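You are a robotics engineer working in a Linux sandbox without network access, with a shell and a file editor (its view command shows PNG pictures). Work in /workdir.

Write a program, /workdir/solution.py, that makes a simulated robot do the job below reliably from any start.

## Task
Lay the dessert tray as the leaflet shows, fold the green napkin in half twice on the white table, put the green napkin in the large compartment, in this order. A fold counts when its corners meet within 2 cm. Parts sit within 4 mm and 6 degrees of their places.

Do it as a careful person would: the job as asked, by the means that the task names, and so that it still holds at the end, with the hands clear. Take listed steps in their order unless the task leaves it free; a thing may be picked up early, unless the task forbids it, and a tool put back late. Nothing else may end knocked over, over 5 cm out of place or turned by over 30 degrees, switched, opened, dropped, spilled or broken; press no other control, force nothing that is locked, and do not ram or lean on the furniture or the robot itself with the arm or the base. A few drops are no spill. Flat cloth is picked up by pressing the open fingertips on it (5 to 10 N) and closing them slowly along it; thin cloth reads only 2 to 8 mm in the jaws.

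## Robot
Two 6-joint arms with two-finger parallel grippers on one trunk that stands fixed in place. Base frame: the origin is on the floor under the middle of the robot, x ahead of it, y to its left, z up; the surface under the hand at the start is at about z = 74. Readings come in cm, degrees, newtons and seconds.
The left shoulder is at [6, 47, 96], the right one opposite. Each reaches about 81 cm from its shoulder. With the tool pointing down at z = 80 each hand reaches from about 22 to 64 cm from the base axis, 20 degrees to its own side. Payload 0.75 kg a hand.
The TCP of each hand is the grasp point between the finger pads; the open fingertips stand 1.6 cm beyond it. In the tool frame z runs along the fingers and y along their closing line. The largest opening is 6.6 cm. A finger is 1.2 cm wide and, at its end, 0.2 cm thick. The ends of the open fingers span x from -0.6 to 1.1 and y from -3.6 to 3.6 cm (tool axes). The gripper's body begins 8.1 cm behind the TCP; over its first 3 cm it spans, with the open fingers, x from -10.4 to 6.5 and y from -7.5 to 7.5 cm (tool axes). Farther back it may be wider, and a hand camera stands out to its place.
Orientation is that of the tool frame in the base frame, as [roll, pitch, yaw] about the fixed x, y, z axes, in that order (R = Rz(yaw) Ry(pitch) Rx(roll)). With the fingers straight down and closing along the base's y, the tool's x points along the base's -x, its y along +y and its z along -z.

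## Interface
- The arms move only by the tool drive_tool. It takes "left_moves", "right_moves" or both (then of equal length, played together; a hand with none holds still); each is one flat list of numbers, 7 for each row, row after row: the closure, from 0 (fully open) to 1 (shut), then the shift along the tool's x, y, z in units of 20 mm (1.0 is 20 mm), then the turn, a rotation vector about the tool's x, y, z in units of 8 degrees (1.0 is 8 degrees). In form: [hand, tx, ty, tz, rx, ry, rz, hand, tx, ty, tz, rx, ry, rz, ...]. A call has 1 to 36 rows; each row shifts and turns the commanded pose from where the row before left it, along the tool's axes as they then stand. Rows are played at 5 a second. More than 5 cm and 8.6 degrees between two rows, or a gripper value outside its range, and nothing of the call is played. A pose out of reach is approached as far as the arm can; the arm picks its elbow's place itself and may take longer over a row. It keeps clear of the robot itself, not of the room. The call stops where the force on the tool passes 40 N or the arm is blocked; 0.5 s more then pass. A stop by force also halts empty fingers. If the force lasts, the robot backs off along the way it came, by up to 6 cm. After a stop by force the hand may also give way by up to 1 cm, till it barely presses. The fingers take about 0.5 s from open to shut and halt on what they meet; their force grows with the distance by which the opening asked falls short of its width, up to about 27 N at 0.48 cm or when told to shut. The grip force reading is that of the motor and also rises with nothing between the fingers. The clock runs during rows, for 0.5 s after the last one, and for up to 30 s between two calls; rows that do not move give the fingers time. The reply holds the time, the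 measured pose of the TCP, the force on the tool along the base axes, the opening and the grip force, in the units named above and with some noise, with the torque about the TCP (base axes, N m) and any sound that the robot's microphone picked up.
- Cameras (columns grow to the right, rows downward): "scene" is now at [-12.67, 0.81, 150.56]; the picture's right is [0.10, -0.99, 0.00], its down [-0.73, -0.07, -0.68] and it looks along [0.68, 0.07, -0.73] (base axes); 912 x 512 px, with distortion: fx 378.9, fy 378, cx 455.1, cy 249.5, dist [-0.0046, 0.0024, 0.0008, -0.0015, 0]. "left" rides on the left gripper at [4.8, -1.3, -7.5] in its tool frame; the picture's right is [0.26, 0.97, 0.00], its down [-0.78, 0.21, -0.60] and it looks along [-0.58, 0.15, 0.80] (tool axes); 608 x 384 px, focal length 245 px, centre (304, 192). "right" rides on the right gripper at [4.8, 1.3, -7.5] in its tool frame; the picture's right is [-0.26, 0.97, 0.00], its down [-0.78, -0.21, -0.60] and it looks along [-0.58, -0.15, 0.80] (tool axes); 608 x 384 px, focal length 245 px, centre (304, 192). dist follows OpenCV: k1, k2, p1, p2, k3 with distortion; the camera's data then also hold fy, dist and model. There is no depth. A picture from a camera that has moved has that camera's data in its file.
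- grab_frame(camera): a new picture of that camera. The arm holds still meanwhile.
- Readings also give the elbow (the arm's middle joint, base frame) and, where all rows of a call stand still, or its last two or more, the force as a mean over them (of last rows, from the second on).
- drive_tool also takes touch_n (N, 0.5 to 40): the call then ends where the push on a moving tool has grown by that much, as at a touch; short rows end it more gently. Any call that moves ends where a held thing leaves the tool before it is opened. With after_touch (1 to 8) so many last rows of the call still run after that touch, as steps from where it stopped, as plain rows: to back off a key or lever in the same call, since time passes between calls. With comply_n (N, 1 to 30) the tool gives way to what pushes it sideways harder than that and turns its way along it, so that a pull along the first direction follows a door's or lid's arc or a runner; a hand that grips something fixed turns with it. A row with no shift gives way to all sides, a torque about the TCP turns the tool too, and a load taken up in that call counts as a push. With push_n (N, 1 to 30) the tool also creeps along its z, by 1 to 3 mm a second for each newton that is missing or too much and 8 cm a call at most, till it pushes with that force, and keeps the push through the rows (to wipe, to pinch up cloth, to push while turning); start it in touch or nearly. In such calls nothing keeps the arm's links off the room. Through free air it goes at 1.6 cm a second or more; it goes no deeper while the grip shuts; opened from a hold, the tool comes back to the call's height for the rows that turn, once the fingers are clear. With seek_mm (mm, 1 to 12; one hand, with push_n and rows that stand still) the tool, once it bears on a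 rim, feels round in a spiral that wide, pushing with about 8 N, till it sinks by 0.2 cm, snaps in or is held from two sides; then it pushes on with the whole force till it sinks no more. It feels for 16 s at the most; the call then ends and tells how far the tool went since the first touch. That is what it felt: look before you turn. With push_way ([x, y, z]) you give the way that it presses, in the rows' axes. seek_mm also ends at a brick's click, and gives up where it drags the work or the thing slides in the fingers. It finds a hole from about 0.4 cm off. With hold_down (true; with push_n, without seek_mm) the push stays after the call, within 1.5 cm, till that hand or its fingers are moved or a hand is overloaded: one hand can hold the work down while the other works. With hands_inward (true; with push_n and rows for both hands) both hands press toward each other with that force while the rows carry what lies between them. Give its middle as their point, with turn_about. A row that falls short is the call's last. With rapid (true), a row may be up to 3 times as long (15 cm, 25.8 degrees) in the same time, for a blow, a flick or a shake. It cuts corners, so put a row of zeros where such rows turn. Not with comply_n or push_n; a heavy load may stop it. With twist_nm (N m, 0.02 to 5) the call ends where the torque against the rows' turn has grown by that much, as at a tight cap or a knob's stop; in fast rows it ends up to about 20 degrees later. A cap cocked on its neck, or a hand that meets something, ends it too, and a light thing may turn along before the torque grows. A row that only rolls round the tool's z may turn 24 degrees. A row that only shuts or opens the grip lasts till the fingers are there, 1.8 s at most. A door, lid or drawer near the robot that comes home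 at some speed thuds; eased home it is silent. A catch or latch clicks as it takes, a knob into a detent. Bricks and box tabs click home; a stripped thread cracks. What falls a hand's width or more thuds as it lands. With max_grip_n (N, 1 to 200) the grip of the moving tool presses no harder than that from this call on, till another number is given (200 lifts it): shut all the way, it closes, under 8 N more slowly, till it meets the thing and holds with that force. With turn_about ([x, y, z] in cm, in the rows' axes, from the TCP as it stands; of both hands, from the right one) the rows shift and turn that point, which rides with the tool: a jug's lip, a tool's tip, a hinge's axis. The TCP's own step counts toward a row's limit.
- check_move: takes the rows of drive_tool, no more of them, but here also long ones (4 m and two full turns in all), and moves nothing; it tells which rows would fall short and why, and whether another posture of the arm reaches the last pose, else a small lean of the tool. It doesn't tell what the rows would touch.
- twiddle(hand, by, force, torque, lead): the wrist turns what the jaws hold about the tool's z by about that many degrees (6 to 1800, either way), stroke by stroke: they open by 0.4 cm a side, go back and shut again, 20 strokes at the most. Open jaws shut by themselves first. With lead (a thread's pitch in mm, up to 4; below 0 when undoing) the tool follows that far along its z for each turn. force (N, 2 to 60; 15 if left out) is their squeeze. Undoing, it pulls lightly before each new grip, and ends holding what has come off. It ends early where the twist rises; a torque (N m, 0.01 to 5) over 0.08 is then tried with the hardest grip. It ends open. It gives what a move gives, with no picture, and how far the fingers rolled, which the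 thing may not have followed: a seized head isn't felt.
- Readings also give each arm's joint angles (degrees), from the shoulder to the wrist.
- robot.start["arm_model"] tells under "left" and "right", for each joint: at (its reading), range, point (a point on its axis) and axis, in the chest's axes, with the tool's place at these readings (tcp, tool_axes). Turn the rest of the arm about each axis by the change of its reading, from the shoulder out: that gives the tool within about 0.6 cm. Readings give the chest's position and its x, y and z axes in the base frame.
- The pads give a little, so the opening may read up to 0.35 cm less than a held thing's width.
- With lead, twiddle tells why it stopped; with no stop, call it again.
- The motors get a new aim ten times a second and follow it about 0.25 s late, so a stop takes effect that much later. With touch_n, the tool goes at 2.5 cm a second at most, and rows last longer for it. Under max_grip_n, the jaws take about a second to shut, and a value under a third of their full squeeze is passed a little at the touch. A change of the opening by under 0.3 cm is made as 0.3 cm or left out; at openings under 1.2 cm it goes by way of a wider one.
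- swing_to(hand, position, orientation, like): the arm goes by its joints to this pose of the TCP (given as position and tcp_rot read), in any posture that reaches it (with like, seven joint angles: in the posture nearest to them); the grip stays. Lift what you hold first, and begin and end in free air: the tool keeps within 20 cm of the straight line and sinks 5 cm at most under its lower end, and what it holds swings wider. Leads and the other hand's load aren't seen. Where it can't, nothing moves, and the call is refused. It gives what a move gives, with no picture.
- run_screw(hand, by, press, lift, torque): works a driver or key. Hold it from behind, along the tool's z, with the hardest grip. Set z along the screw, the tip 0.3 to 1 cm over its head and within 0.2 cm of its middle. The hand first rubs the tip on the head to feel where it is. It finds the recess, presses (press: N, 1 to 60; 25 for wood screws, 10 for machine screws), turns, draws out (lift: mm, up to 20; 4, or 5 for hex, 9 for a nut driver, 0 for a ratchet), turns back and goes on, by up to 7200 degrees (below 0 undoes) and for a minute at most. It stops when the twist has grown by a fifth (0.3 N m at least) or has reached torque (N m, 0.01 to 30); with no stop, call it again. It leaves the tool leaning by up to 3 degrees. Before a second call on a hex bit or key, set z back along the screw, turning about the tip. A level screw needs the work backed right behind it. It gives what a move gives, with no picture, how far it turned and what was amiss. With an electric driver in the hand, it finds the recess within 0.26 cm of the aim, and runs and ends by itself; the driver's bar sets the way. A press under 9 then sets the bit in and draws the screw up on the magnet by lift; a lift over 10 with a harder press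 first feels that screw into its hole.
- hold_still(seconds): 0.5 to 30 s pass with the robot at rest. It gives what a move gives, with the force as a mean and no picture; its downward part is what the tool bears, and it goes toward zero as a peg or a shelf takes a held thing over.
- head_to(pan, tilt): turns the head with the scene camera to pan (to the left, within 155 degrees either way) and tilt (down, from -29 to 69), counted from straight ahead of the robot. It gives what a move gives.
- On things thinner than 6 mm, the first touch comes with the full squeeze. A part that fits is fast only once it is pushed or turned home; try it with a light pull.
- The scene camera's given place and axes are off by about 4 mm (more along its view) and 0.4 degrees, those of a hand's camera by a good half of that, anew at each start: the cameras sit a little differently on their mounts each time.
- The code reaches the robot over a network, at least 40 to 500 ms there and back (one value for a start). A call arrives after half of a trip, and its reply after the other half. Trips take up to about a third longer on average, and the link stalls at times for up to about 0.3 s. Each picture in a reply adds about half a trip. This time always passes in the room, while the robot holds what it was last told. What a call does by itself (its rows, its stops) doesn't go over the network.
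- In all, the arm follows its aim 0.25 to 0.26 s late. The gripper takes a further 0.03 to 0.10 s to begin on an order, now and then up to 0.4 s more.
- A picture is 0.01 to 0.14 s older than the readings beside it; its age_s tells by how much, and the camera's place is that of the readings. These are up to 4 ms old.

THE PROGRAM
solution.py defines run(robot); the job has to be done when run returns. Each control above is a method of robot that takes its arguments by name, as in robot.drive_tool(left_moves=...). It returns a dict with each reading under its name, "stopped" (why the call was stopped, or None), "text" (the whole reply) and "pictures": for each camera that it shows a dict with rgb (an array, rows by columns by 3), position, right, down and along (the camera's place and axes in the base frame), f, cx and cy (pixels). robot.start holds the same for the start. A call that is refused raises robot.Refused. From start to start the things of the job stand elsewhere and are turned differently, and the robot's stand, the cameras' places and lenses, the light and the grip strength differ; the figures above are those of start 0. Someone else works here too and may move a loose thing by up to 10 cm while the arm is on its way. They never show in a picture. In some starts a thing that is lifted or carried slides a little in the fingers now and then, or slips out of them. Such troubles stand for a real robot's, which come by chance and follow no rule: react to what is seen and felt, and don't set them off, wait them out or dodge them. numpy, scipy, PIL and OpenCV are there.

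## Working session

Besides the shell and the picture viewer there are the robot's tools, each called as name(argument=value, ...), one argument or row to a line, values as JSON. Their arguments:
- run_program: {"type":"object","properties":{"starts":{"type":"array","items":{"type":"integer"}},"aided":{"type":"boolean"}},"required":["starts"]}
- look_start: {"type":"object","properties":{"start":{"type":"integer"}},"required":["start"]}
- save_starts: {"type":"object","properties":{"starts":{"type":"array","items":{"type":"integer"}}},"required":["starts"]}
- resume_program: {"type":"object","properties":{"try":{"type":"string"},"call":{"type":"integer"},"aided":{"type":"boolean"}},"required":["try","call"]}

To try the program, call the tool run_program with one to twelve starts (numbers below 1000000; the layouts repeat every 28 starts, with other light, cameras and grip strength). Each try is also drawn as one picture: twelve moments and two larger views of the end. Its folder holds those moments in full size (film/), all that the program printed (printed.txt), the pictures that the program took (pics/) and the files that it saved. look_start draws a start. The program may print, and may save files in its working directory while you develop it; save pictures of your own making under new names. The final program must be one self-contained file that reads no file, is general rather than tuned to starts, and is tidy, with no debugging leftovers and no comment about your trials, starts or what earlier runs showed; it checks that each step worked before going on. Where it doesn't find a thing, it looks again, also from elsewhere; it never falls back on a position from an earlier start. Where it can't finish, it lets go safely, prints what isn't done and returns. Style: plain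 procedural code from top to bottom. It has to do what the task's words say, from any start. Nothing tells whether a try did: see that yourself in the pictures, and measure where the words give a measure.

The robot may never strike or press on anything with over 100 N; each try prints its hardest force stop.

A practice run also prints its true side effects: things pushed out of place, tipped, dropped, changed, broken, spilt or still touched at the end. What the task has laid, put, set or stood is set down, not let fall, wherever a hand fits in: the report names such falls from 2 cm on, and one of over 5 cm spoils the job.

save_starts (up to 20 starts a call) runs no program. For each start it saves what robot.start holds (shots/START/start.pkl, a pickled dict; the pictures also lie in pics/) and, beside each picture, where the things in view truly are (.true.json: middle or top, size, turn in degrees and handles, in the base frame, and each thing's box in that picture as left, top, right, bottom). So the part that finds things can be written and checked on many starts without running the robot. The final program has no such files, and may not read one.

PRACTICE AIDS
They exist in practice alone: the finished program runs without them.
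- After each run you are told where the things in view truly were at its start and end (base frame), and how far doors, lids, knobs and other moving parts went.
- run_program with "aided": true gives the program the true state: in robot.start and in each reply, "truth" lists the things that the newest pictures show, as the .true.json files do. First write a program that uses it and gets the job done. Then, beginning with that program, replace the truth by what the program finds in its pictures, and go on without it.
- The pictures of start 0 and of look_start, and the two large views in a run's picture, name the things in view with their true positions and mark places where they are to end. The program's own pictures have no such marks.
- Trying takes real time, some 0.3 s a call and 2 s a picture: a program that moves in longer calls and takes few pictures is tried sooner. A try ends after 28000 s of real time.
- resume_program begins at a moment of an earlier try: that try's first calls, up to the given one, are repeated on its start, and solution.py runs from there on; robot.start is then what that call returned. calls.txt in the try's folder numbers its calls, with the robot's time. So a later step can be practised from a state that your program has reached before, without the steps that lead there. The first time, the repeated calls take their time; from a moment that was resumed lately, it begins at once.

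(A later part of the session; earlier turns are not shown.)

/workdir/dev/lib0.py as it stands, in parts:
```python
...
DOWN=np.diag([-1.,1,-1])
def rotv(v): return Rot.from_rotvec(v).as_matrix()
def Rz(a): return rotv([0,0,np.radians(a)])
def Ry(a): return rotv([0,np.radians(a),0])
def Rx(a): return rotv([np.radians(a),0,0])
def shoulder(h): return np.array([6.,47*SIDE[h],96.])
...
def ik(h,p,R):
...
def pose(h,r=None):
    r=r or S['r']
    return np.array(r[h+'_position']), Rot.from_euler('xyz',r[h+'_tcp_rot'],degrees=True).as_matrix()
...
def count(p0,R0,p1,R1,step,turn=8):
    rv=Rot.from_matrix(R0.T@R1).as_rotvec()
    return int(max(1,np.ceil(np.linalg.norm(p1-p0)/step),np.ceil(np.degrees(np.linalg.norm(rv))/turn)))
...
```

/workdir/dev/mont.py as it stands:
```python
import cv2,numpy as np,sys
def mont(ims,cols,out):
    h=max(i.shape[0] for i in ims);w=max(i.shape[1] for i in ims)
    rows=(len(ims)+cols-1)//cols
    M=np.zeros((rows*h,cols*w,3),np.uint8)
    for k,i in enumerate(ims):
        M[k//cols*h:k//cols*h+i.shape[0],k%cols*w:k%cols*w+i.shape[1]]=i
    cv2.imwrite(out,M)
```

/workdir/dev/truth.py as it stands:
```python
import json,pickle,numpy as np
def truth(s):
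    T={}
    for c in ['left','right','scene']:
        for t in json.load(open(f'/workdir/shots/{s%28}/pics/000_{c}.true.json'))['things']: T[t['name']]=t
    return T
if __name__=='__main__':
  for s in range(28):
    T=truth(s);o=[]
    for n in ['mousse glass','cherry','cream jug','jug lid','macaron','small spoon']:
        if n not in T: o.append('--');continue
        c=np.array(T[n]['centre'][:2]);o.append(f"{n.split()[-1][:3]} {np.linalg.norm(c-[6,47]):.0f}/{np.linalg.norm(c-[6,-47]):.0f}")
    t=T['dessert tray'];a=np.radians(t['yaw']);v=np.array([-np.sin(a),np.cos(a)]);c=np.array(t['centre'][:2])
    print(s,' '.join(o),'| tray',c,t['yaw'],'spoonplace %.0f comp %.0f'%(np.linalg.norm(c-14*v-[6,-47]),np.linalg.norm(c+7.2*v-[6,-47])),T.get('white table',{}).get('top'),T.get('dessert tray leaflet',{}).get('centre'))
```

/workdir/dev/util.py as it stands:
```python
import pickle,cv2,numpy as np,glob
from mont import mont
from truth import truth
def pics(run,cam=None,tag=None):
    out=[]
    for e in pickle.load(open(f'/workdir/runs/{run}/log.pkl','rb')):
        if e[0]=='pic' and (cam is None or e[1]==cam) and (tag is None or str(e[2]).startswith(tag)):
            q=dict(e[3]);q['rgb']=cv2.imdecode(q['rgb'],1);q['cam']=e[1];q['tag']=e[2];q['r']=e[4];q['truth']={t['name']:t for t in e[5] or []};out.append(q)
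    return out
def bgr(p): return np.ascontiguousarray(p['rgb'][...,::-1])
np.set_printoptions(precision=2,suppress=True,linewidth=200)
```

run_program(
  starts=[0,5,8],
  aided=true,
)

```text
start 0: the program ran to its end; ended at 74 s after 35 calls; force stops 0; side effects: none; picture: runs/005_start0/film.png
truly, at the start (base frame, cm): dessert tray middle [49.9, -26.4, 75.0], turned -95.0 degrees; mousse glass middle [43.3, 8.3, 77.2], turned 62.0 degrees; cherry middle [34.7, 3.6, 75.0], turned -52.0 degrees; cream jug middle [46.9, -6.0, 76.5], turned -125.0 degrees; jug lid middle [55.7, -5.9, 75.3], turned -72.0 degrees; macaron middle [55.5, 1.4, 75.0], turned -144.0 degrees; small spoon middle [28.4, 12.0, 74.5], turned 133.0 degrees; green napkin middle [46.1, 29.7, 76.3], its own corners [[51.5, 28.7, 74.1], [48.9, 20.3, 74.1], [41.5, 24.0, 74.1], [47.7, 41.0, 74.1]], 21% lying open; white table top [52.5, 10.0, 74.0], turned -90.0 degrees; large compartment top [57.1, -27.1, 74.5], turned -95.0 degrees; dessert tray leaflet middle [71.9, 15.4, 87.3], turned -86.0 degrees
truly, at the end (base frame, cm): dessert tray middle [49.9, -26.4, 75.0], turned -95.0 degrees; mousse glass middle [43.3, 8.3, 77.2], turned 62.0 degrees; cherry middle [34.7, 3.6, 75.0], turned -52.0 degrees; cream jug middle [46.9, -6.0, 76.5], turned -125.0 degrees; jug lid middle [55.7, -5.9, 75.3], turned -72.0 degrees; macaron middle [55.5, 1.4, 75.0], turned -144.0 degrees; small spoon middle [28.4, 12.0, 74.5], turned 133.0 degrees; green napkin middle [42.1, 43.0, 75.7], its own corners [[44.2, 45.6, 74.1], [44.5, 28.2, 74.2], [41.1, 47.5, 74.1], [41.7, 62.7, 74.2]], 37% lying open; white table top [52.5, 10.0, 74.0], turned -90.0 degrees; large compartment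 top [57.1, -27.1, 74.5], turned -95.0 degrees
start [[51.5, 28.7, 74.1], [48.9, 20.3, 74.1], [41.5, 24.0, 74.1], [47.7, 41.0, 74.1]] 0.21 6 5.7
above [48.15, 38.61, 78.33] [3.4, -0.7, 5.1] 3.6 0.1
down [47.39, 38.64, 75.9] [3.6, -1.4, 4.7] 3.6 0.0
push [47.46, 38.64, 75.68] [-0.9, 0.2, 14.2] 3.66 1.5
shut [47.55, 38.68, 75.68] [-1.7, 0.2, 11.7] 0.0 20.9
up [45.18, 35.27, 118.91] [-18.7, 6.2, -17.8] 0.0 21.7
hang [[51.5, 28.7, 74.1], [48.8, 20.3, 74.1], [41.5, 24.0, 74.1], [48.8, 40.8, 74.1]] 0.22 33 24.1
start [[51.5, 28.7, 74.1], [48.8, 20.3, 74.1], [41.5, 24.0, 74.1], [48.8, 40.8, 74.1]] 0.22 47 37.5
above [49.02, 38.6, 78.29] [1.1, 1.3, 5.0] 3.69 0.1
down [48.45, 38.39, 75.85] [3.3, -1.3, 4.6] 3.69 0.1
push [48.55, 38.58, 75.62] [2.2, 1.4, 14.6] 3.54 0.1
shut [48.56, 38.54, 75.67] [-0.5, 0.6, 12.5] 0.18 11.2
up [45.25, 35.23, 118.84] [-19.5, 6.2, -17.7] 0.18 10.7
hang [[39.1, 41.1, 88.7], [45.6, 28.4, 76.0], [37.1, 43.3, 89.9], [44.6, 36.2, 116.2]] 0.13 106 60.2
end [[44.2, 45.6, 74.1], [44.5, 28.2, 74.2], [41.1, 47.5, 74.1], [41.7, 62.7, 74.2]] 0.37 144 73.4
real 144 01:36:50

start 5: the program ran to its end; ended at 70 s after 35 calls; force stops 4, the hardest at 40 N; side effects: none; picture: runs/005_start5/film.png
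truly, at the start (base frame, cm): dessert tray middle [57.8, -28.3, 75.0], turned 75.0 degrees; mousse glass middle [38.1, 0.0, 77.2], turned -117.0 degrees; cherry middle [53.2, -8.0, 75.0], turned -3.0 degrees; cream jug middle [48.7, 4.9, 76.5], turned -57.0 degrees; jug lid middle [41.8, 10.9, 75.3], turned -10.0 degrees; macaron middle [37.3, -8.0, 75.0], turned -42.0 degrees; small spoon middle [25.5, 1.1, 74.5], turned 124.0 degrees; green napkin middle [46.5, 28.4, 76.2], its own corners [[50.8, 26.1, 74.1], [45.1, 19.0, 74.1], [39.9, 27.9, 74.1], [50.4, 42.4, 74.1]], 20% lying open; white table top [52.5, 10.0, 74.0], turned -90.0 degrees; large compartment top [50.8, -26.5, 74.5], turned 75.0 degrees
truly, at the end (base frame, cm): dessert tray middle [57.8, -28.3, 75.0], turned 75.0 degrees; mousse glass middle [38.1, 0.0, 77.2], turned -117.0 degrees; cherry middle [53.2, -8.0, 75.0], turned -3.0 degrees; cream jug middle [48.7, 4.9, 76.5], turned -57.0 degrees; jug lid middle [41.8, 10.9, 75.3], turned -10.0 degrees; macaron middle [37.3, -8.0, 75.0], turned -42.0 degrees; small spoon middle [25.5, 1.1, 74.5], turned 124.0 degrees; green napkin middle [43.7, 41.5, 75.6], its own corners [[42.6, 42.3, 75.4], [46.1, 27.8, 74.2], [44.0, 45.6, 74.1], [41.8, 57.9, 74.1]], 41% lying open; white table top [52.5, 10.0, 74.0], turned -90.0 degrees; large compartment top [50.8, -26.5, 74.5], turned 75.0 degrees
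start [[50.8, 26.1, 74.1], [45.1, 19.0, 74.1], [39.9, 27.9, 74.1], [50.4, 42.4, 74.1]] 0.2 6 5.7
above [50.31, 40.23, 78.47] [4.1, -0.1, 5.3] 3.61 0.0
down [49.85, 40.29, 75.81] [3.6, 1.6, 4.8] 3.61 0.0
push [49.9, 40.28, 75.62] [-4.4, 1.0, 14.9] 3.52 0.0
shut [49.98, 40.23, 75.65] [2.6, -0.2, 12.6] 0.32 9.8
STOP stopped in row 17 (left hand): the force on the tool passed its limit at 40 N (the readings are from after the stop); the commanded pose is now the measured one
up [46.24, 34.93, 118.7] [8.9, -2.7, 7.9] 0.21 6.3
hang [[52.2, 39.7, 92.1], [41.6, 29.3, 74.9], [55.5, 42.0, 87.8], [46.4, 35.9, 118.5]] 0.15 43 25.1
STOP stopped in row 3 (left hand): the force on the tool passed its limit at 40 N (the readings are from after the stop); the commanded pose is now the measured one
start [[47.8, 45.7, 74.1], [40.1, 28.9, 74.1], [48.6, 49.7, 74.1], [46.1, 60.5, 75.2]] 0.33 76 36.8
above [45.85, 58.25, 77.9] [-1.7, 1.0, 4.0] 3.61 0.1
down [45.79, 58.2, 75.83] [0.1, 0.4, 6.9] 3.61 0.1
push [45.92, 58.2, 75.78] [-5.0, -0.2, 13.1] 3.59 0.1
shut [45.93, 58.31, 75.71] [-2.1, -0.1, 10.5] 0.14 15.8
STOP stopped in row 19 (left hand): the force on the tool passed its limit at 40 N (the readings are from after the stop); the commanded pose is now the measured one
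up [45.97, 36.02, 119.11] [5.6, -1.7, 4.1] 0.14 16.1
hang [[42.5, 39.6, 89.9], [40.7, 31.2, 75.6], [49.7, 39.9, 88.0], [45.8, 37.5, 116.3]] 0.15 138 58.0
STOP stopped in row 3 (left hand): the force on the tool passed its limit at 40 N (the readings are from after the stop); the commanded pose is now the measured one
end [[42.6, 42.3, 75.4], [46.1, 27.8, 74.2], [44.0, 45.6, 74.1], [41.8, 57.9, 74.1]] 0.41 172 70.0
real 172 01:37:18

start 8: the program ran to its end; ended at 62 s after 35 calls; force stops 0; side effects: none; picture: runs/005_start8/film.png
truly, at the start (base frame, cm): dessert tray middle [54.0, -35.0, 75.0], turned -80.0 degrees; mousse glass middle [49.8, 5.7, 77.2], turned 108.0 degrees; cherry middle [57.3, -0.3, 75.0], turned -28.0 degrees; cream jug middle [30.3, -11.6, 76.5], turned -153.0 degrees; jug lid middle [45.6, -7.4, 75.3], turned 36.0 degrees; macaron middle [53.6, -7.3, 75.0], turned -10.0 degrees; small spoon middle [32.6, 2.1, 74.5], turned 67.0 degrees; green napkin middle [53.2, 22.6, 76.3], its own corners [[57.7, 21.4, 74.0], [53.4, 13.6, 74.1], [46.7, 21.0, 74.1], [54.0, 35.7, 74.1]], 19% lying open; white table top [57.5, 5.0, 74.0], turned -90.0 degrees; large compartment top [61.1, -33.7, 74.5], turned -80.0 degrees
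truly, at the end (base frame, cm): dessert tray middle [54.0, -35.0, 75.0], turned -80.0 degrees; mousse glass middle [49.8, 5.7, 77.2], turned 108.0 degrees; cherry middle [57.3, -0.3, 75.0], turned -28.0 degrees; cream jug middle [30.3, -11.6, 76.5], turned -153.0 degrees; jug lid middle [45.6, -7.4, 75.3], turned 36.0 degrees; macaron middle [53.6, -7.3, 75.0], turned -10.0 degrees; small spoon middle [32.6, 2.1, 74.5], turned 67.0 degrees; green napkin middle [43.3, 46.2, 75.1], its own corners [[45.9, 44.1, 74.1], [41.4, 29.9, 74.1], [45.2, 52.6, 74.1], [44.0, 55.4, 74.1]], 41% lying open; white table top [57.5, 5.0, 74.0], turned -90.0 degrees; large compartment top [61.1, -33.7, 74.5], turned -80.0 degrees
start [[57.7, 21.4, 74.0], [53.4, 13.6, 74.1], [46.7, 21.0, 74.1], [54.0, 35.7, 74.1]] 0.19 5 5.0
above [54.35, 33.75, 78.23] [1.6, 0.0, 4.5] 3.61 0.0
down [53.78, 33.25, 75.92] [2.9, -0.4, 4.1] 3.61 0.0
push [53.93, 33.21, 75.85] [-3.4, 1.5, 12.6] 3.64 0.7
shut [53.9, 33.06, 75.75] [-4.5, 2.7, 9.1] 0.0 26.3
up [45.36, 34.96, 118.95] [-16.8, 6.3, -16.7] 0.0 26.3
hang [[57.7, 21.4, 74.0], [53.2, 13.5, 74.1], [46.7, 21.0, 74.1], [54.4, 35.8, 74.1]] 0.2 27 20.0
start [[57.7, 21.4, 74.0], [53.2, 13.5, 74.1], [46.7, 21.0, 74.1], [54.4, 35.8, 74.1]] 0.2 40 31.0
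above [54.41, 33.58, 78.45] [2.5, -0.1, 4.5] 3.64 0.0
down [54.18, 33.47, 75.77] [-7.9, 1.5, 4.7] 3.64 0.3
push [54.24, 33.42, 75.76] [-9.7, 3.1, 11.5] 3.61 0.0
shut [54.34, 33.14, 75.78] [2.0, -1.3, 11.3] 0.31 8.5
up [45.54, 35.04, 118.71] [-18.0, 6.5, -16.0] 0.2 4.2
hang [[45.6, 40.3, 86.6], [40.5, 28.2, 80.4], [48.2, 39.3, 97.0], [44.6, 39.2, 110.0]] 0.14 95 51.2
end [[45.9, 44.1, 74.1], [41.4, 29.9, 74.1], [45.2, 52.6, 74.1], [44.0, 55.4, 74.1]] 0.41 129 62.1
real 129 01:36:36
```

```bash
cd /workdir/dev; python3 -c "
from util import *
ims=[]
for r in (0,5,8):
  P=pics(f'005_start{r}');print([(p['cam'],p['tag']) for p in P])
  for i in (6,7,8,10):
    p=P[i];im=bgr(p)
    if p['cam']=='scene': im=cv2.resize(im[60:380,200:560] if i==8 else im[200:360,250:500],None,fx=1.2 if i==8 else 2.4,fy=1.2 if i==8 else 2.4,interpolation=cv2.INTER_CUBIC)
    ims.append(im[:,50:550] if im.shape[1]>500 else im)
mont(ims,4,'a.png')
"
```

```text
[('scene', 'start'), ('left', 'above'), ('left', 'shut'), ('scene', 'hang'), ('left', 'hang'), ('scene', 'start'), ('left', 'above'), ('left', 'shut'), ('scene', 'hang'), ('left', 'hang'), ('scene', 'end')]
[('scene', 'start'), ('left', 'above'), ('left', 'shut'), ('scene', 'hang'), ('left', 'hang'), ('scene', 'start'), ('left', 'above'), ('left', 'shut'), ('scene', 'hang'), ('left', 'hang'), ('scene', 'end')]
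[('scene', 'start'), ('left', 'above'), ('left', 'shut'), ('scene', 'hang'), ('left', 'hang'), ('scene', 'start'), ('left', 'above'), ('left', 'shut'), ('scene', 'hang'), ('left', 'hang'), ('scene', 'end')]
```

View /workdir/dev/a.png

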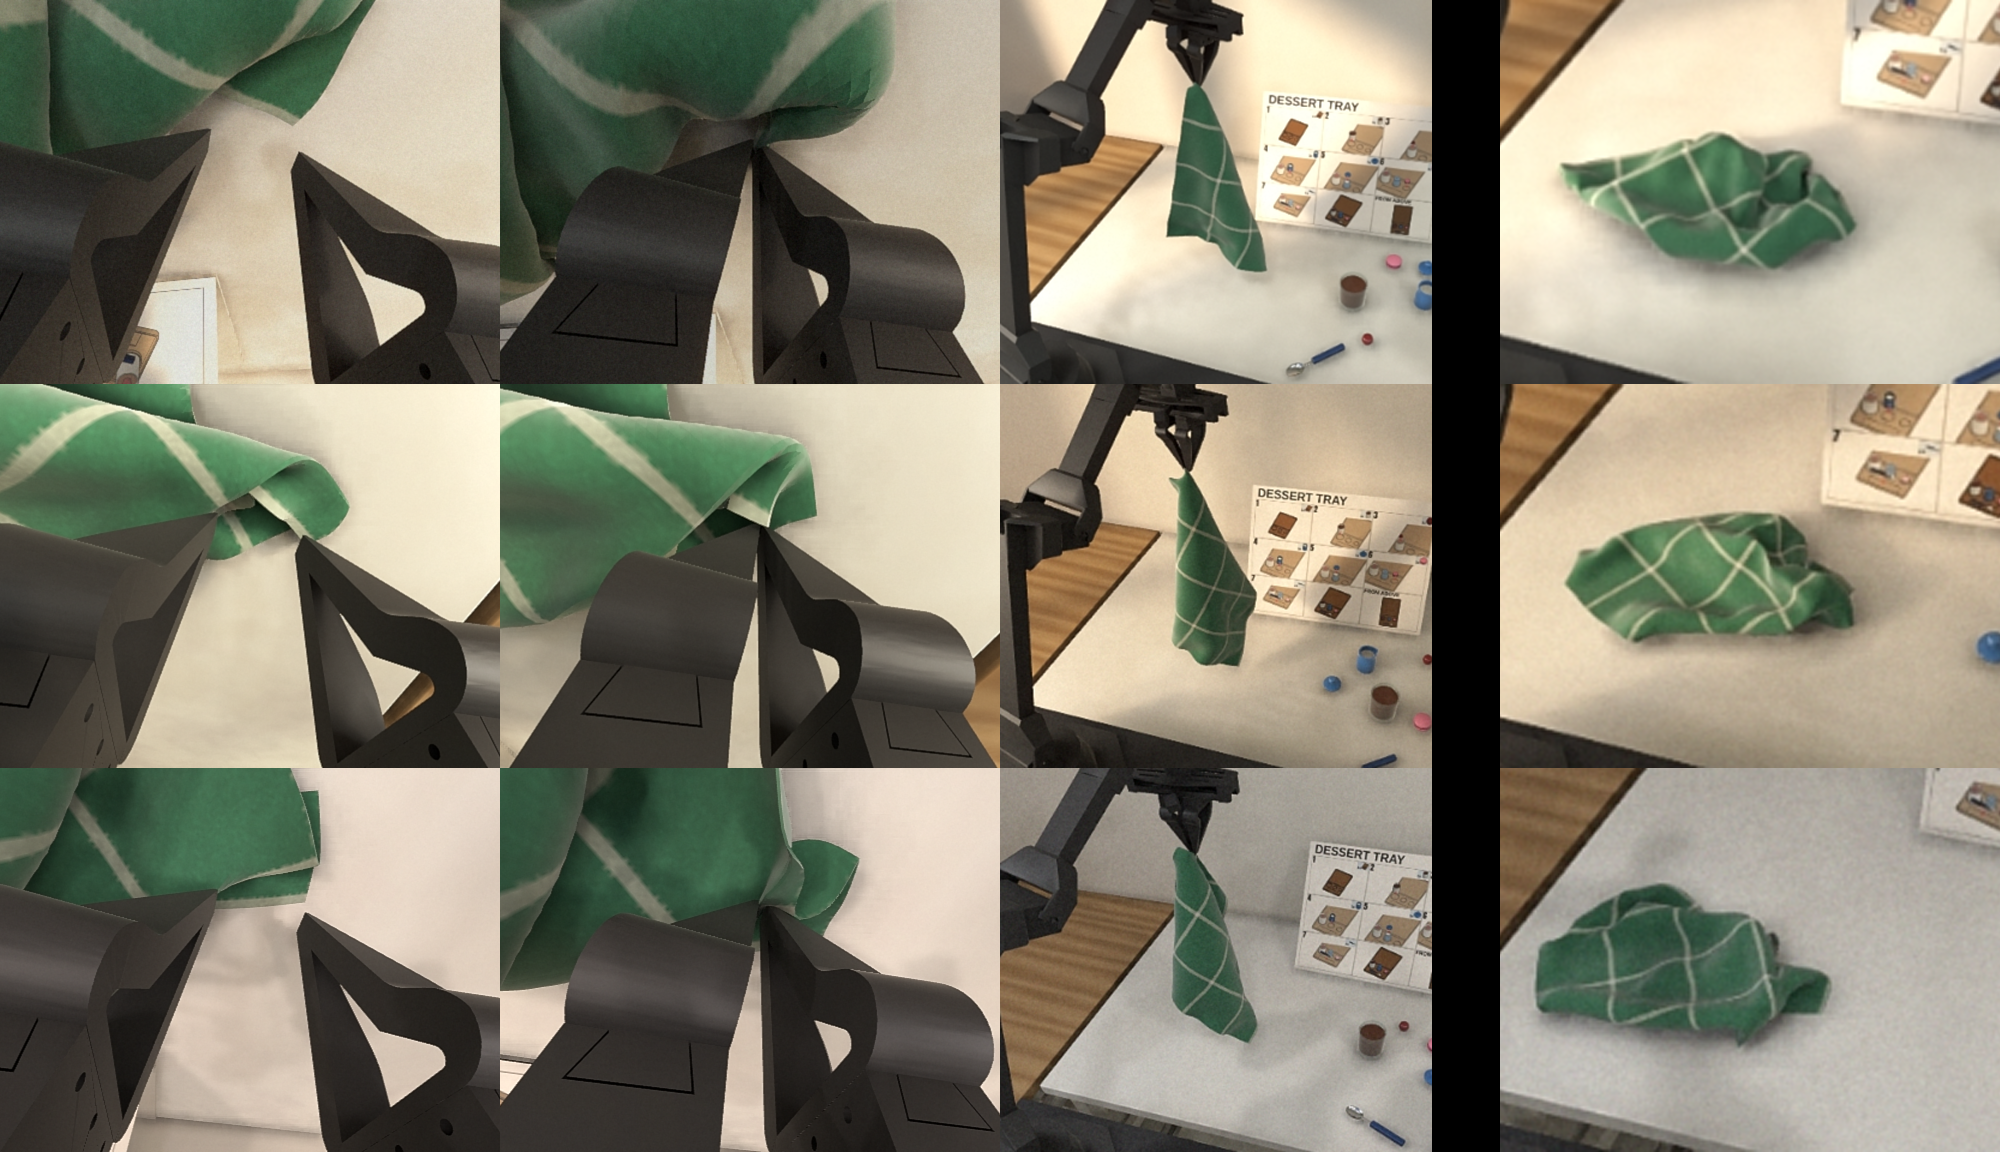

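```bash
cd /workdir/dev; cat > fit3.py <<'E'
from util import *
from lib0 import *
for s in (0,2):
    d=pickle.load(open(f'../shots/{s}/start.pkl','rb'));h='right'
    p,R=pose(h,d);print(p,d['right_tcp_rot']);
    for e in pickle.load(open(f'../runs/004_start{s}/log.pkl','rb'))[:34]:
        if e[0]!='drive':continue
        Q=[ik(h,p,R)]
        for r in np.reshape(e[1][h],(-1,7)):
            if not r[1:].any(): continue
            p=p+R@r[1:4]*2;R=R@rotv(np.radians(r[4:]*8));Q.append(ik(h,p,R))
        pm,Rm=pose(h,e[3]);q=ik(h,pm,Rm)
        print(pm-p,Rot.from_matrix(Rm@R.T).as_rotvec(degrees=True),'dq',q-Q[-1],'v',(Q[-1]-Q[-2]).round(1),e[3]['right_force'])
E
python3 fit3.py
```

```text
[ 38.72 -15.72  97.94] [-179.5, -0.4, -179.9]
[-0.27  0.16 -0.64] [1.1  0.6  0.09] dq [-0.44  0.29  0.97  0.92 -0.38 -0.75] v [-5.4  0.6 -0.9  0.   0.3 -5.4] [-5.3, 1.6, -7.5]
[-0.12 -0.06  0.39] [ 0.38 -0.06 -0.17] dq [-0.15 -0.75  0.33  0.39  0.19 -0.2 ] v [ 2.7  4.  -3.3 -0.1 -0.7 -1.2] [-11.9, -6.5, 0.4]
[ 0.19  0.01 -0.02] [ 0.5   0.11 -0.1 ] dq [-0.63  0.2  -0.1   0.75 -0.36 -0.87] v [ 3.1 -6.9  3.5 -1.5  1.   6.5] [9.4, 6.2, -0.1]
[-0.14 -0.09  0.21] [ 0.73 -0.35  0.04] dq [-0.21 -0.88  0.72  0.44 -0.55 -0.45] v [-0.6  7.8 -8.5  0.2  5.7 -3.9] [-10.2, -6.8, -2.7]
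[0.11 0.18 0.63] [ 0.68 -0.7   0.39] dq [ 0.05 -0.85 -0.25  0.17  0.13 -0.42] v [-0.2  0.2  1.6  0.  -1.6  6.6] [1.8, 1.6, 5.2]
[-0.14 -0.09 -0.77] [-0.23  1.07 -0.01] dq [-0.2   0.73  0.68  0.34 -0.37 -0.28] v [-1.3 -1.7 -2.4  0.   4.2 -6.3] [-0.9, 0.7, -8.5]
[-0.26 -0.31  0.2 ] [0.36 0.02 0.04] dq [-0.32 -0.94  0.76  0.33 -0.01 -0.45] v [ 3.   2.4 -1.  -0.2 -2.4  8.3] [-9.4, -8.0, -2.1]
[0.24 0.07 0.73] [ 0.92 -0.69  0.02] dq [-0.32 -0.93 -0.36  0.38  0.18 -0.53] v [ 0.1  1.7  2.5  0.  -3.9  1. ] [1.3, 0.6, 5.0]
[-0.27 -0.   -0.1 ] [ 0.13  0.42 -0.32] dq [ 0.03 -0.14  0.4   0.37  0.03  0.19] v [-1.2 -0.1 -0.7 -0.1  0.9 -9.1] [-6.8, -3.4, -3.7]
[ 0.07  0.07 -0.22] [ 0.26  0.73 -0.01] dq [-0.33  0.71 -0.3   0.79  0.18 -0.69] v [-2.5 -4.8  4.7  2.1 -3.8 -8.7] [10.3, 4.4, -0.8]
[-0.29 -0.01  0.23] [ 0.6  -0.22  0.05] dq [-0.15 -0.91  0.58  0.67 -0.06 -0.48] v [-0.7  1.2 -2.   0.2  0.8 -7.7] [-10.3, -2.4, -3.4]
[-0.18 -0.12  0.2 ] [ 0.59 -0.08 -0.16] dq [-0.29 -0.7   0.69  0.53 -0.27 -0.21] v [  0.3   8.  -12.9  -1.    8.8  -2.5] [-16.1, -6.4, -5.1]
[0.22 0.06 0.59] [ 0.69 -0.38 -0.27] dq [-0.27 -0.55 -0.39  0.47  0.27 -0.23] v [ 1.6  0.7  2.7 -0.  -3.4 -5.3] [4.6, 2.3, 4.0]
[-0.1  -0.02  0.36] [ 0.57 -0.3   0.01] dq [-0.11 -0.81  0.55  0.39 -0.29 -0.31] v [-0.   1.2 -1.8  0.   0.7 -5.5] [-12.8, -7.5, -0.7]
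[ 0.21  0.11 -0.42] [0.21 0.51 0.54] dq [-0.19  0.94 -0.23  0.58 -0.2  -0.94] v [-2.5 -4.1  1.4  0.3  0.7  4.9] [11.9, 4.3, 0.9]
[-0.17 -0.28  0.23] [ 0.53 -0.38  0.4 ] dq [-0.45 -1.03  0.8   0.32 -0.36 -0.98] v [ 1.1  1.5 -0.4  0.8  0.6  8.5] [-10.4, -5.7, -2.3]
[0.09 0.02 0.02] [0.11 0.62 0.12] dq [-0.62  0.36 -0.49  1.93  0.57 -2.23] v [ 2.2 -4.1  6.2 -5.3 -6.8 12.5] [10.0, 3.3, -1.1]
[ 31.44 -33.42  98.65] [-179.7, -0.4, -179.9]
[-0.36  0.26 -0.19] [ 0.4  0.1 -0. ] dq [ 0.06 -0.56  0.95  0.37 -0.18 -0.03] v [-2.4  1.  -1.2  0.   0.2 -2.4] [-10.2, 3.4, -6.5]
[-0.42 -0.22  0.1 ] [ 0.16  0.42 -0.32] dq [-0.27 -0.65  0.74  0.38  0.25 -0.2 ] v [ 3.3  3.7 -1.3 -0.1 -2.4 -0.8] [-11.4, -4.0, 2.5]
[ 0.23  0.14 -0.41] [-0.29  0.38  0.07] dq [ 0.06  1.19 -0.45 -0.07 -0.27  0.03] v [ 2.7 -4.   0.7  0.   3.2  4.1] [11.8, 5.8, -2.3]
[ 0.02  0.19 -0.42] [-0.54  0.5   0.37] dq [ 0.5   1.1  -0.26 -0.27 -0.14  0.27] v [-0.6 -1.   2.3  0.2 -1.3  6.3] [10.4, 6.1, -0.2]
[-0.3  -0.13 -0.7 ] [-0.59  1.23 -0.15] dq [ 0.03  0.6   0.82 -0.07 -0.06  0.2 ] v [-1.5 -1.7 -3.   0.1  4.7 -6.5] [-0.3, 0.6, -9.5]
[-0.31 -0.41 -0.17] [-0.17  0.2   0.14] dq [-0.35 -0.62  0.96 -0.03 -0.08 -0.48] v [ 3.9  3.5 -0.4 -0.3 -3.4  9.1] [-8.7, -5.7, -2.7]
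[0.21 0.05 0.41] [ 0.34 -0.66  0.08] dq [-0.1  -0.54 -0.31 -0.06  0.11 -0.14] v [-0.1  1.8  2.7  0.1 -4.1  0.9] [1.7, -0.3, 6.7]
[-0.34 -0.11 -0.74] [-0.63  1.1  -0.01] dq [ 0.14  0.91  0.65  0.02 -0.29  0.15] v [-0.4 -1.  -1.  -0.   2.5 -5.2] [-1.1, 0.3, -9.3]
[-0.28  0.05 -0.85] [-0.49  1.09  0.04] dq [ 0.3   0.81  0.87  0.03 -0.49  0.25] v [-1.5 -0.7 -3.3  0.1  3.3 -3.9] [-1.1, -0.4, -9.0]
[0.2  0.21 0.5 ] [ 0.23 -0.41 -0.13] dq [ 0.19 -0.45 -0.62  0.07  0.6   0.28] v [-0.5  2.3  1.2 -0.  -3.6 -7.5] [1.2, 1.8, 6.0]
[-0.35  0.06  0.05] [ 0.18  0.04 -0.2 ] dq [ 0.19 -0.56  0.66  0.23 -0.13  0.25] v [-0.4  1.2 -1.1 -0.1  0.2 -7.1] [-8.0, -2.8, 0.5]
[-0.22 -0.09 -0.95] [-0.08  1.53  0.07] dq [-0.22  0.99  0.7   0.17 -0.14 -0.35] v [ -3.5  -3.4  -1.4   2.5   2.3 -10.2] [0.5, 0.1, -8.7]
[-0.13 -0.15 -0.08] [ 0.3   0.06 -0.51] dq [-0.31 -0.27  0.52  0.33 -0.3   0.08] v [ 2.9  5.7 -4.5 -1.1  2.1 -1.2] [-12.4, -5.4, -3.8]
[0.05 0.22 0.44] [ 0.43 -0.54 -0.06] dq [ 0.16 -0.64 -0.01  0.31  0.01  0.04] v [-1.1  3.6  0.3 -0.  -3.5 -4.7] [3.1, 1.4, 5.3]
[-0.02 -0.11 -0.6 ] [-0.18  0.96  0.27] dq [-0.23  1.2  -0.32  0.14  0.09 -0.6 ] v [ 0.2 -0.8  1.6  0.  -0.8  7.1] [12.9, 3.3, -3.7]
[ 0.24 -0.04 -0.3 ] [0.14 0.25 0.11] dq [-0.4   0.87 -0.26  0.28 -0.41 -0.67] v [ 0.4 -2.1  1.1 -0.1  0.9  8.2] [11.6, 3.3, -3.7]
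[0.28 0.23 0.41] [ 0.18 -0.72 -0.03] dq [ 0.33 -0.48 -0.39 -0.54  0.15  0.8 ] v [ 1.3  1.9  1.2 -2.2 -5.4 10.3] [3.1, -0.3, 7.2]
```

```bash
cd /workdir/dev; cat > fit4.py <<'E'
from util import *
from lib0 import *
def chain(h,q):
    A=Rz(q[0]);sh=shoulder(h);el=sh+A@Ry(q[1])@[6,0,30];F=A@Ry(q[1]+q[2]-90);w=el+F@[30,0,0]
    G=F@Rx(q[3]);H=G@Ry(q[4]);R=H@Rx(q[5])@np.array([[0,0,1],[0,1,0],[-1,0,0.]])
    return w+20*R[:,2],R,np.array([[0,0,1],A[:,1],A[:,1],F[:,0],G[:,1],H[:,0]]),np.array([sh,sh,el,w,w,w])
for s in (0,2,8,12):
    d=pickle.load(open(f'../shots/{s}/start.pkl','rb'));h='right'
    p,R=pose(h,d);R=DOWN;X=[];Y=[];V=[]
    for e in pickle.load(open(f'../runs/004_start{s}/log.pkl','rb')):
        if e[0]!='drive':continue
        Q=[ik(h,p,R)]
        for r in np.reshape(e[1][h],(-1,7)):
            if not r[1:].any(): continue
            p=p+R@r[1:4]*2;R=R@rotv(np.radians(r[4:]*8));Q.append(ik(h,p,R))
        pm,Rm=pose(h,e[3]);q=ik(h,pm,Rm);pp,RR,ax,pt=chain(h,q);assert abs(pp-pm).max()<.02 and abs(RR-Rm).max()<1e-3
        tau=np.sum(ax*(np.cross((pm-pt)/100,e[3]['right_force'])+e[3]['right_torque']),1)
        X.append(tau);Y.append(q-Q[-1]);V.append(Q[-1]-Q[-2])
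    X,Y,V=map(np.array,(X,Y,V));print(s)
    for j in range(6):
        c=np.polyfit(X[:,j],Y[:,j],1);m=abs(V[:,j])>.5;c2=np.polyfit(np.sign(V[m,j]),Y[m,j],1)
        print('  ',j,c,'%.2f'%np.std(np.polyval(c,X[:,j])-Y[:,j]),c2,'%.2f'%np.std(np.polyval(c2,np.sign(V[m,j]))-Y[m,j]))
L=pickle.load(open(f'../runs/005_start5/log.pkl','rb'))
for e in L[:12]:
    if e[0]=='drive' and e[2]: print([l for l in e[3]['text'].split('\n') if not l.startswith(('right','chest','head'))])
E
python3 fit4.py
```

```text
0
   0 [ 0.43 -0.15] 0.16 [-0.16 -0.19] 0.14
   1 [ 0.16 -0.06] 0.75 [-0.66  0.13] 0.42
   2 [ 0.11 -0.3 ] 0.22 [-0.43 -0.28] 0.20
   3 [-0.51  0.31] 0.45 [-0.36  0.45] 0.54
   4 [-0.08  0.84] 0.32 [-0.25  0.86] 0.26
   5 [ 1.02 -0.56] 0.57 [-0.31 -0.56] 0.50
2
   0 [0.49 0.08] 0.21 [-0.14  0.07] 0.21
   1 [0.17 0.22] 0.69 [-0.78  0.43] 0.18
   2 [ 0.14 -0.09] 0.21 [-0.51 -0.06] 0.14
   3 [-1.61  0.16] 1.12 [-0.82  0.62] 1.68
   4 [-0.07  0.48] 0.31 [-0.26  0.45] 0.19
   5 [-1.95 -0.25] 1.19 [-0.49 -0.29] 1.09
8
   0 [0.43 0.01] 0.19 [-0.2  0. ] 0.15
   1 [ 0.2  -0.01] 0.73 [-0.69  0.14] 0.35
   2 [ 0.1  -0.21] 0.27 [-0.38 -0.17] 0.28
   3 [0.12 0.34] 0.36 [-0.15  0.22] 0.27
   4 [-0.09  0.87] 0.40 [-0.33  0.86] 0.28
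   5 [ 0.13 -0.19] 0.40 [-0.11 -0.19] 0.39
12
   0 [0.08 0.14] 0.15 [-0.05  0.14] 0.13
   1 [0.07 0.9 ] 0.92 [-0.82  0.77] 0.34
   2 [ 0.1  -0.46] 0.35 [-0.4  -0.46] 0.34
   3 [-0.12  0.01] 0.24 [-0.2  -0.04] 0.27
   4 [-0.06  0.75] 0.31 [-0.23  0.8 ] 0.24
   5 [3.73 0.02] 0.33 [-0.2   0.04] 0.32
['t: 13.6', 'left_position: [49.9, 40.28, 75.62]', 'left_tcp_rot: [-179.6, 0.0, -105.6]', 'left_force: [-4.4, 1.0, 14.9]', 'left_mean force: [-0.84, 0.94, 12.46]', 'left_torque: [-0.07, -0.03, 0.06]', 'left_gripper_width: 3.52', 'left_grip_force: 0.0', 'left_joint angles: [8.7, 36.7, 0.0, 97.4, 0.1, 45.4, 82.9]', 'left_elbow: [28.48, 43.6, 116.51]', "left joints allow a turn about the tool's z of: [250.0, -90.0]"]
['t: 20.6', 'left_position: [49.98, 40.23, 75.65]', 'left_tcp_rot: [-179.3, 0.0, -105.6]', 'left_force: [2.6, -0.2, 12.6]', 'left_mean force: [3.21, -0.11, 11.67]', 'left_torque: [0.08, 0.46, 0.04]', 'left_gripper_width: 0.32', 'left_grip_force: 9.8', 'left_joint angles: [8.7, 36.7, 0.0, 97.4, 0.1, 45.2, 83.0]', 'left_elbow: [28.39, 43.59, 116.5]', "left joints allow a turn about the tool's z of: [250.0, -90.0]"]
```

```bash
cd /workdir/dev; cat > p1_arm.py <<'E'
"""Lay the dessert tray, fold the napkin in half twice and put it in the large compartment.

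Lengths are in cm and angles in degrees; places are in the base frame unless said otherwise.
"""
import itertools

import cv2
import numpy as np
from scipy import ndimage
from scipy.optimize import least_squares
from scipy.spatial.transform import Rotation

TABLE = 74.0                                    # height of the table top
TIP = 1.6                                       # fingertips beyond the TCP
OPENING = 6.6
SIDE = {"left": 1, "right": -1}
UP = np.array([0.0, 0.0, 1.0])
FLANGE = np.array([[0.0, 0, 1], [0, 1, 0], [-1, 0, 0]])     # tool axes in the last link
JOINT_LAG = np.array([0.22, 0.75, 0.5, 0.2, 0.25, 0.25])    # how far friction holds each joint back

S = {}                                          # all that is known about the robot and the room


# ---------------------------------------------------------------- geometry

def rot_x(a):
    c, s = np.cos(np.radians(a)), np.sin(np.radians(a))
    return np.array([[1, 0, 0], [0, c, -s], [0, s, c]])


def rot_y(a):
    c, s = np.cos(np.radians(a)), np.sin(np.radians(a))
    return np.array([[c, 0, s], [0, 1, 0], [-s, 0, c]])


def rot_z(a):
    c, s = np.cos(np.radians(a)), np.sin(np.radians(a))
    return np.array([[c, -s, 0], [s, c, 0], [0, 0, 1]])


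def rot_vec(v):
    return cv2.Rodrigues(np.radians(np.asarray(v, float)))[0]


def turn_of(R):
    return Rotation.from_matrix(R).as_rotvec(degrees=True)


def norm(v):
    return np.linalg.norm(v, axis=-1)


def unit(v):
    return v / np.maximum(norm(v), 1e-9)[..., None]


def wrap(a, period=360):
    return (a + period / 2) % period - period / 2


def heading(v):
    return np.degrees(np.arctan2(v[1], v[0]))


def at(place, z):
    return np.array([place[0], place[1], z], float)


# ---------------------------------------------------------------- the arms

def shoulder(hand):
    return np.array([6.0, 47.0 * SIDE[hand], 96.0])


def bearing(hand, place):
    return heading(at(place, 0) - shoulder(hand))


def tool_axes(yaw, lean=0.0, toward=None):
    """Fingers down and camera facing yaw; then the fingers swing by lean, by default toward yaw."""
    toward = yaw if toward is None else toward
    return rot_z(toward) @ rot_y(-lean) @ rot_z(yaw - toward) @ np.diag([-1.0, 1, -1])


def forward(hand, q):
    upper = rot_z(q[0]) @ rot_y(q[1])
    fore = upper @ rot_y(q[2] - 90)
    R = fore @ rot_x(q[3]) @ rot_y(q[4]) @ rot_x(q[5]) @ FLANGE
    return shoulder(hand) + upper @ [6, 0, 30] + 30 * fore[:, 0] + 20 * R[:, 2], R


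def inverse(hand, p, R):
    """Joint angles for a pose; beyond the reach, those of the stretched arm."""
    wrist = p - 20 * R[:, 2] - shoulder(hand)
    upper, crank = np.hypot(30, 6), np.degrees(np.arctan2(6, 30))
    d = np.clip(norm(wrist), 5, upper + 29.999)
    rise = np.degrees(np.arcsin(wrist[2] / norm(wrist)))
    a = np.degrees(np.arccos((upper ** 2 + d * d - 900) / (2 * upper * d)))
    b = np.degrees(np.arccos((900 + d * d - upper ** 2) / (60 * d)))
    M = (rot_z(heading(wrist)) @ rot_y(b - rise)).T @ R @ FLANGE.T
    last = np.degrees([np.arctan2(M[1, 0], -M[2, 0]), np.arccos(np.clip(M[0, 0], -1, 1)),
                       np.arctan2(M[0, 1], M[0, 2])])
    return np.array([heading(wrist), 90 - rise - a - crank, a + b + crank, *last])


def ease(hand, p, R):
    """Degrees left to the nearest joint limit or stretched posture; below 0 the pose is unusable."""
    q = inverse(hand, p, R)
    return min(67.5 - q[1], q[1] + 70, q[2] - 34, 165 - q[2], 120 - abs(q[3]),
               q[4] - 10, 120 - q[4], 168 - abs(q[5]))


def read_joints(hand):
    R = Rotation.from_euler("xyz", S["reply"][hand + "_tcp_rot"], degrees=True).as_matrix()
    return inverse(hand, np.array(S["reply"][hand + "_position"], float), R)


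def tcp(hand):
    """The true pose of the tool: the readings plus the joint offsets found by calibration."""
    return forward(hand, read_joints(hand) + S["error"][hand][:6])


def width(hand):
    return S["reply"][hand + "_gripper_width"]


def drive(rows, **options):
    """Play rows for one or both hands; returns why the robot stopped, or None."""
    for first in range(0, len(next(iter(rows.values()))), 36):
        moves = {hand + "_moves": [float(v) for row in rows[hand][first:first + 36] for v in row]
                 for hand in rows}
        S["reply"] = S["robot"].drive_tool(**moves, **options)
        if S["reply"]["stopped"]:
            for hand in rows:
                S["lead"][hand] = np.zeros(6)
            return S["reply"]["stopped"]
    return None


def follow(paths, rest=0, **options):
    """Take each hand through its list of poses, the command leading every joint by its friction."""
    commands, last = {}, {}
    for hand, poses in paths.items():
        q, lead = read_joints(hand), S["lead"][hand]
        commands[hand] = [q + lead * S["lag"][hand]]
        for p, R in poses:
            goal = inverse(hand, p, R) - S["error"][hand][:6]
            moving = abs(goal - q) > [0.03, 0.06, 0.06, 0.1, 0.1, 0.3]
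            lead, q = np.where(moving, np.sign(goal - q), lead), np.where(moving, goal, q)
            commands[hand].append(q + lead * S["lag"][hand])
        last[hand] = q, lead * (lead * S["lead"][hand] < 0)
        S["lead"][hand] = lead
    rows = {hand: [] for hand in paths}
    for k in range(len(next(iter(paths.values())))):
        for pieces in itertools.count(1):
            new = {}
            for hand in paths:
                poses = [forward(hand, q) for q in np.linspace(*commands[hand][k:k + 2], pieces + 1)]
                new[hand] = [np.r_[S["closure"][hand], R0.T @ (p1 - p0) / 2, turn_of(R0.T @ R1) / 8]
                             for (p0, R0), (p1, R1) in zip(poses, poses[1:])]
            if all(norm(row[1:4]) < 2.45 and norm(row[4:]) < 1.06 for hand in new for row in new[hand]):
                break
        for hand in paths:
            rows[hand] += new[hand]
    for hand in paths:
        rows[hand] += [[S["closure"][hand], 0, 0, 0, 0, 0, 0]] * rest
    stopped = drive(rows, **options)
    if rest and not stopped:
        for hand, (q, reversed_to) in last.items():
            short = np.clip((q - read_joints(hand)) * reversed_to, -0.3, 0.3)
            S["lag"][hand] = np.clip(S["lag"][hand] + 0.2 * short, 0.4 * JOINT_LAG, 1.6 * JOINT_LAG)
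    return stopped


def move(goals, step=3.0, rest=0, **options):
    """Take each hand along straight lines through its waypoints, in step with the other hand."""
    paths = {hand: [tcp(hand)] for hand in goals}
    for k in range(len(next(iter(goals.values())))):
        legs = {hand: (goals[hand][k][0] - paths[hand][-1][0],
                       turn_of(paths[hand][-1][1].T @ goals[hand][k][1])) for hand in goals}
        n = int(np.ceil(max(max(norm(shift) / step, norm(turn) / 7.5, 0.5) for shift, turn in legs.values())))
        for hand, (shift, turn) in legs.items():
            p, R = paths[hand][-1]
            paths[hand] += [(p + shift * i / n, R @ rot_vec(turn * i / n)) for i in range(1, n + 1)]
    return follow({hand: path[1:] for hand, path in paths.items()}, rest, **options)


def settle(goals, within=0.12):
    """Correct the hands till they read their goal poses."""
    for _ in range(4):
        off = {hand: [goal] for hand, goal in goals.items() if norm(goal[0] - tcp(hand)[0]) > within}
        if not off or move(off, rest=1):
            break


def way(hand, p, R):
    """Four waypoints to a pose, along which the wrist rolls the way round that its joint allows."""
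    p0, R0 = tcp(hand)
    roll0, roll1 = inverse(hand, p0, R0)[5], inverse(hand, p, R)[5]
    swing = turn_of((R0 @ rot_z(-roll0)).T @ R @ rot_z(-roll1))
    return [(p0 + t * (p - p0), R0 @ rot_z(-roll0) @ rot_vec(t * swing) @ rot_z(roll0 + t * (roll1 - roll0)))
            for t in (0.25, 0.5, 0.75, 1.0)]


def set_jaws(hands, opening, steps=1, **options):
    rows = {}
    for hand in hands:
        closures = np.linspace(S["closure"][hand], np.clip(1 - opening / OPENING, 0, 1), steps + 1)[1:]
        rows[hand] = [[c, 0, 0, 0, 0, 0, 0] for c in closures]
        S["closure"][hand] = closures[-1]
    return drive(rows, **options)


def park(*hands):
    """Lift the hands and take them to their own sides, out of the scene camera's view of the work."""
    goals = {}
    for hand in hands:
        p, R = tcp(hand)
        home = np.array([27.0, 67.0 * SIDE[hand], 100.0])
        if norm(p - home) > 3:
            goals[hand] = [(at(q, max(q[2], 95.0)), Q) for q, Q in [(p, R)] + way(hand, home, tool_axes(0))]
    if goals:
        move(goals, step=4.0)
E
cat > devrun.py <<'E'
"""dev-only wrapper: logs every call"""
import pickle,time,cv2,sys,traceback,numpy as np
np.set_printoptions(precision=2,suppress=True,linewidth=220)
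class Logged:
    def __init__(s,robot):
        s.robot=robot;s.start=robot.start;s.Refused=robot.Refused;s.log=[];s.last=robot.start;s.t0=time.time();s.truth={};s.n=0;s.S={};s.tag=''
        s.truth.update({t['name']:t for t in robot.start.get('truth') or []})
    def __getattr__(s,name):
        def call(**k):
            r=getattr(s.robot,name)(**k);s.n+=1
            s.truth.update({t['name']:t for t in r.get('truth') or []})
            who='>'.join(f.name for f in traceback.extract_stack()[-5:-1])
            if name=='grab_frame':
                q=dict(r['pictures'][k['camera']]);q['rgb']=cv2.imencode('.png',q['rgb'])[1];q['n']=s.n;q['who']=who
                q['S']=pickle.dumps({a:b for a,b in s.S.items() if a not in('robot','reply')})
                s.log.append(('pic',k['camera'],s.tag,q,{a:b for a,b in s.last.items() if a!='pictures'},list(s.truth.values())))
            else:
                if 'left_position' in r: s.last=r
                s.log.append((name,k,who,{a:b for a,b in r.items() if a!='pictures'},s.n))
                if r.get('stopped') and 'touch_n' not in k: print('  STOP',s.n,who,r['stopped'][:150])
            return r
        return call
    def save(s):
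        pickle.dump(s.log,open('log.pkl','wb'));print('real',round(time.time()-s.t0))
def load(*parts):
    g={}
    for p in parts: exec(compile(open(f'/workdir/dev/{p}.py').read(),p+'.py','exec'),g)
    return g
def go(robot,parts,main):
    g=load(*parts);L=Logged(robot);L.S=g['S'];g['L']=L
    out=sys.stdout;sys.stdout=open('out.txt','w',buffering=1)
    try: g[main](L)
    except Exception: traceback.print_exc(file=sys.stdout);print(traceback.format_exc()[-700:],file=out)
    finally: L.save();sys.stdout=out
E
cat > x1.py <<'E'
def main(robot):
    S.update(robot=robot,reply=robot.start,error={h:np.zeros(12) for h in SIDE},lead={h:np.zeros(6) for h in SIDE},lag={h:JOINT_LAG.copy() for h in SIDE},closure={h:0. for h in SIDE})
    T=L.truth
    def look(c,tag): L.tag=tag;robot.grab_frame(camera=c)
    park('left','right');S['reply']=robot.head_to(pan=0,tilt=50);look('scene','s')
    def aim(h,c,R,d,ray=(-.40,-.11,.91)):
        m=np.array([1,-SIDE[h],1]);return c-R@((np.array([4.8,1.3,-7.5])+d*np.array(ray))*m)
    def goto(h,p,R,tag,over=None):
        if ease(h,p,R)<0: print('skip',tag,p);return
        w=way(h,p,R)
        if over: p0,R0=tcp(h);w=[(at(q,max(over,q[2])),Q) for q,Q in [(p0,R0)]+w]+[(p,R)]
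        move({h:w},rest=1);e=tcp(h)[0]-p;n=L.n;settle({h:(p,R)});print(tag,p,e,L.n-n,tcp(h)[0]-p,S['lag'][h]);look(h,tag)
    t=T['dessert tray'];c=np.array(t['centre'])+rot_z(t['yaw'])@[0,-6,0]
    h='right';az=bearing(h,c)
    for dy,lean,d in [(0,0,30),(70,15,26),(140,0,26),(0,25,28),(-70,0,26),(-140,20,26)]:
        for l in (lean,lean+15,lean+30):
            R=tool_axes(az+dy,l,az);p=aim(h,c,R,d)
            if ease(h,p,R)>0 and (p[0]<52 or p[1]<-30): goto(h,p,R,'cal');break
    def parts(h):
        for n in ['mousse glass','cherry','cream jug','jug lid','macaron','small spoon']:
            c=np.array(T[n]['centre']);az=bearing(h,c)
            if norm((c-shoulder(h))[:2])>62: continue
            for dy,lean,d,ray in [(0,0,17,(-.4,-.1,.91)),(40,10,22,(-.75,-.15,.64)),(-50,10,22,(-.75,-.15,.64))]:
                R=tool_axes(az+dy,lean,az);p=aim(h,c,R,d,ray);p[2]=max(p[2],83.5)
                if p[0]>27: goto(h,p,R,n)
    parts(h);park(h)
    h='left'
    for p,lean,roll in [([45,30,100],30,0),([36,3,95],0,0),([42,-3,95],35,0),([40,-2,98],35,50),([32,-8,98],35,-50),([32,-8,98],40,-110)]:
        p=np.array(p,float);y=heading(c-p);goto(h,p,tool_axes(y+roll,lean,y),'cal')
    parts(h)
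    lf=T['dessert tray leaflet'];Z=rot_z(lf['yaw']+90);c0=at(lf['centre'],74)
    for h,items in(('left',[(13,13),(0,13),(0,4),(13,4)]),('right',[(-12.5,3)]*3)):
        park('left') if h=='right' else 0
        for k,(y,z) in enumerate(items):
            c=c0+Z@[-9.6+z*.53,y+k*.13,z];R=tool_axes(lf['yaw']+90-SIDE[h]*20,32);p=aim(h,c,R,13,(-.5,-.15,.85));p[2]=max(p[2],77.5)
            for b in range(12):
                if ease(h,p,R)<0: p=p-unit(at(p-shoulder(h),0))
            goto(h,p-[4,0,-6],R,'leaf0',88);goto(h,p,R,'leaf');move({h:[(p-[4,0,-6],R)]})
    park('right')
    h='left';goto(h,np.array([35,55,84.]),tool_axes(0),'f')
    for o in (5.5,4,2.5,1.2,0): set_jaws([h],o);look(h,'f')
E
cat > ../solution.py <<'E'
import sys; sys.path.insert(0,'/workdir/dev')
import devrun
def run(robot): devrun.go(robot,['p1_arm','x1'],'main')
E
```

```text
(no output)
```

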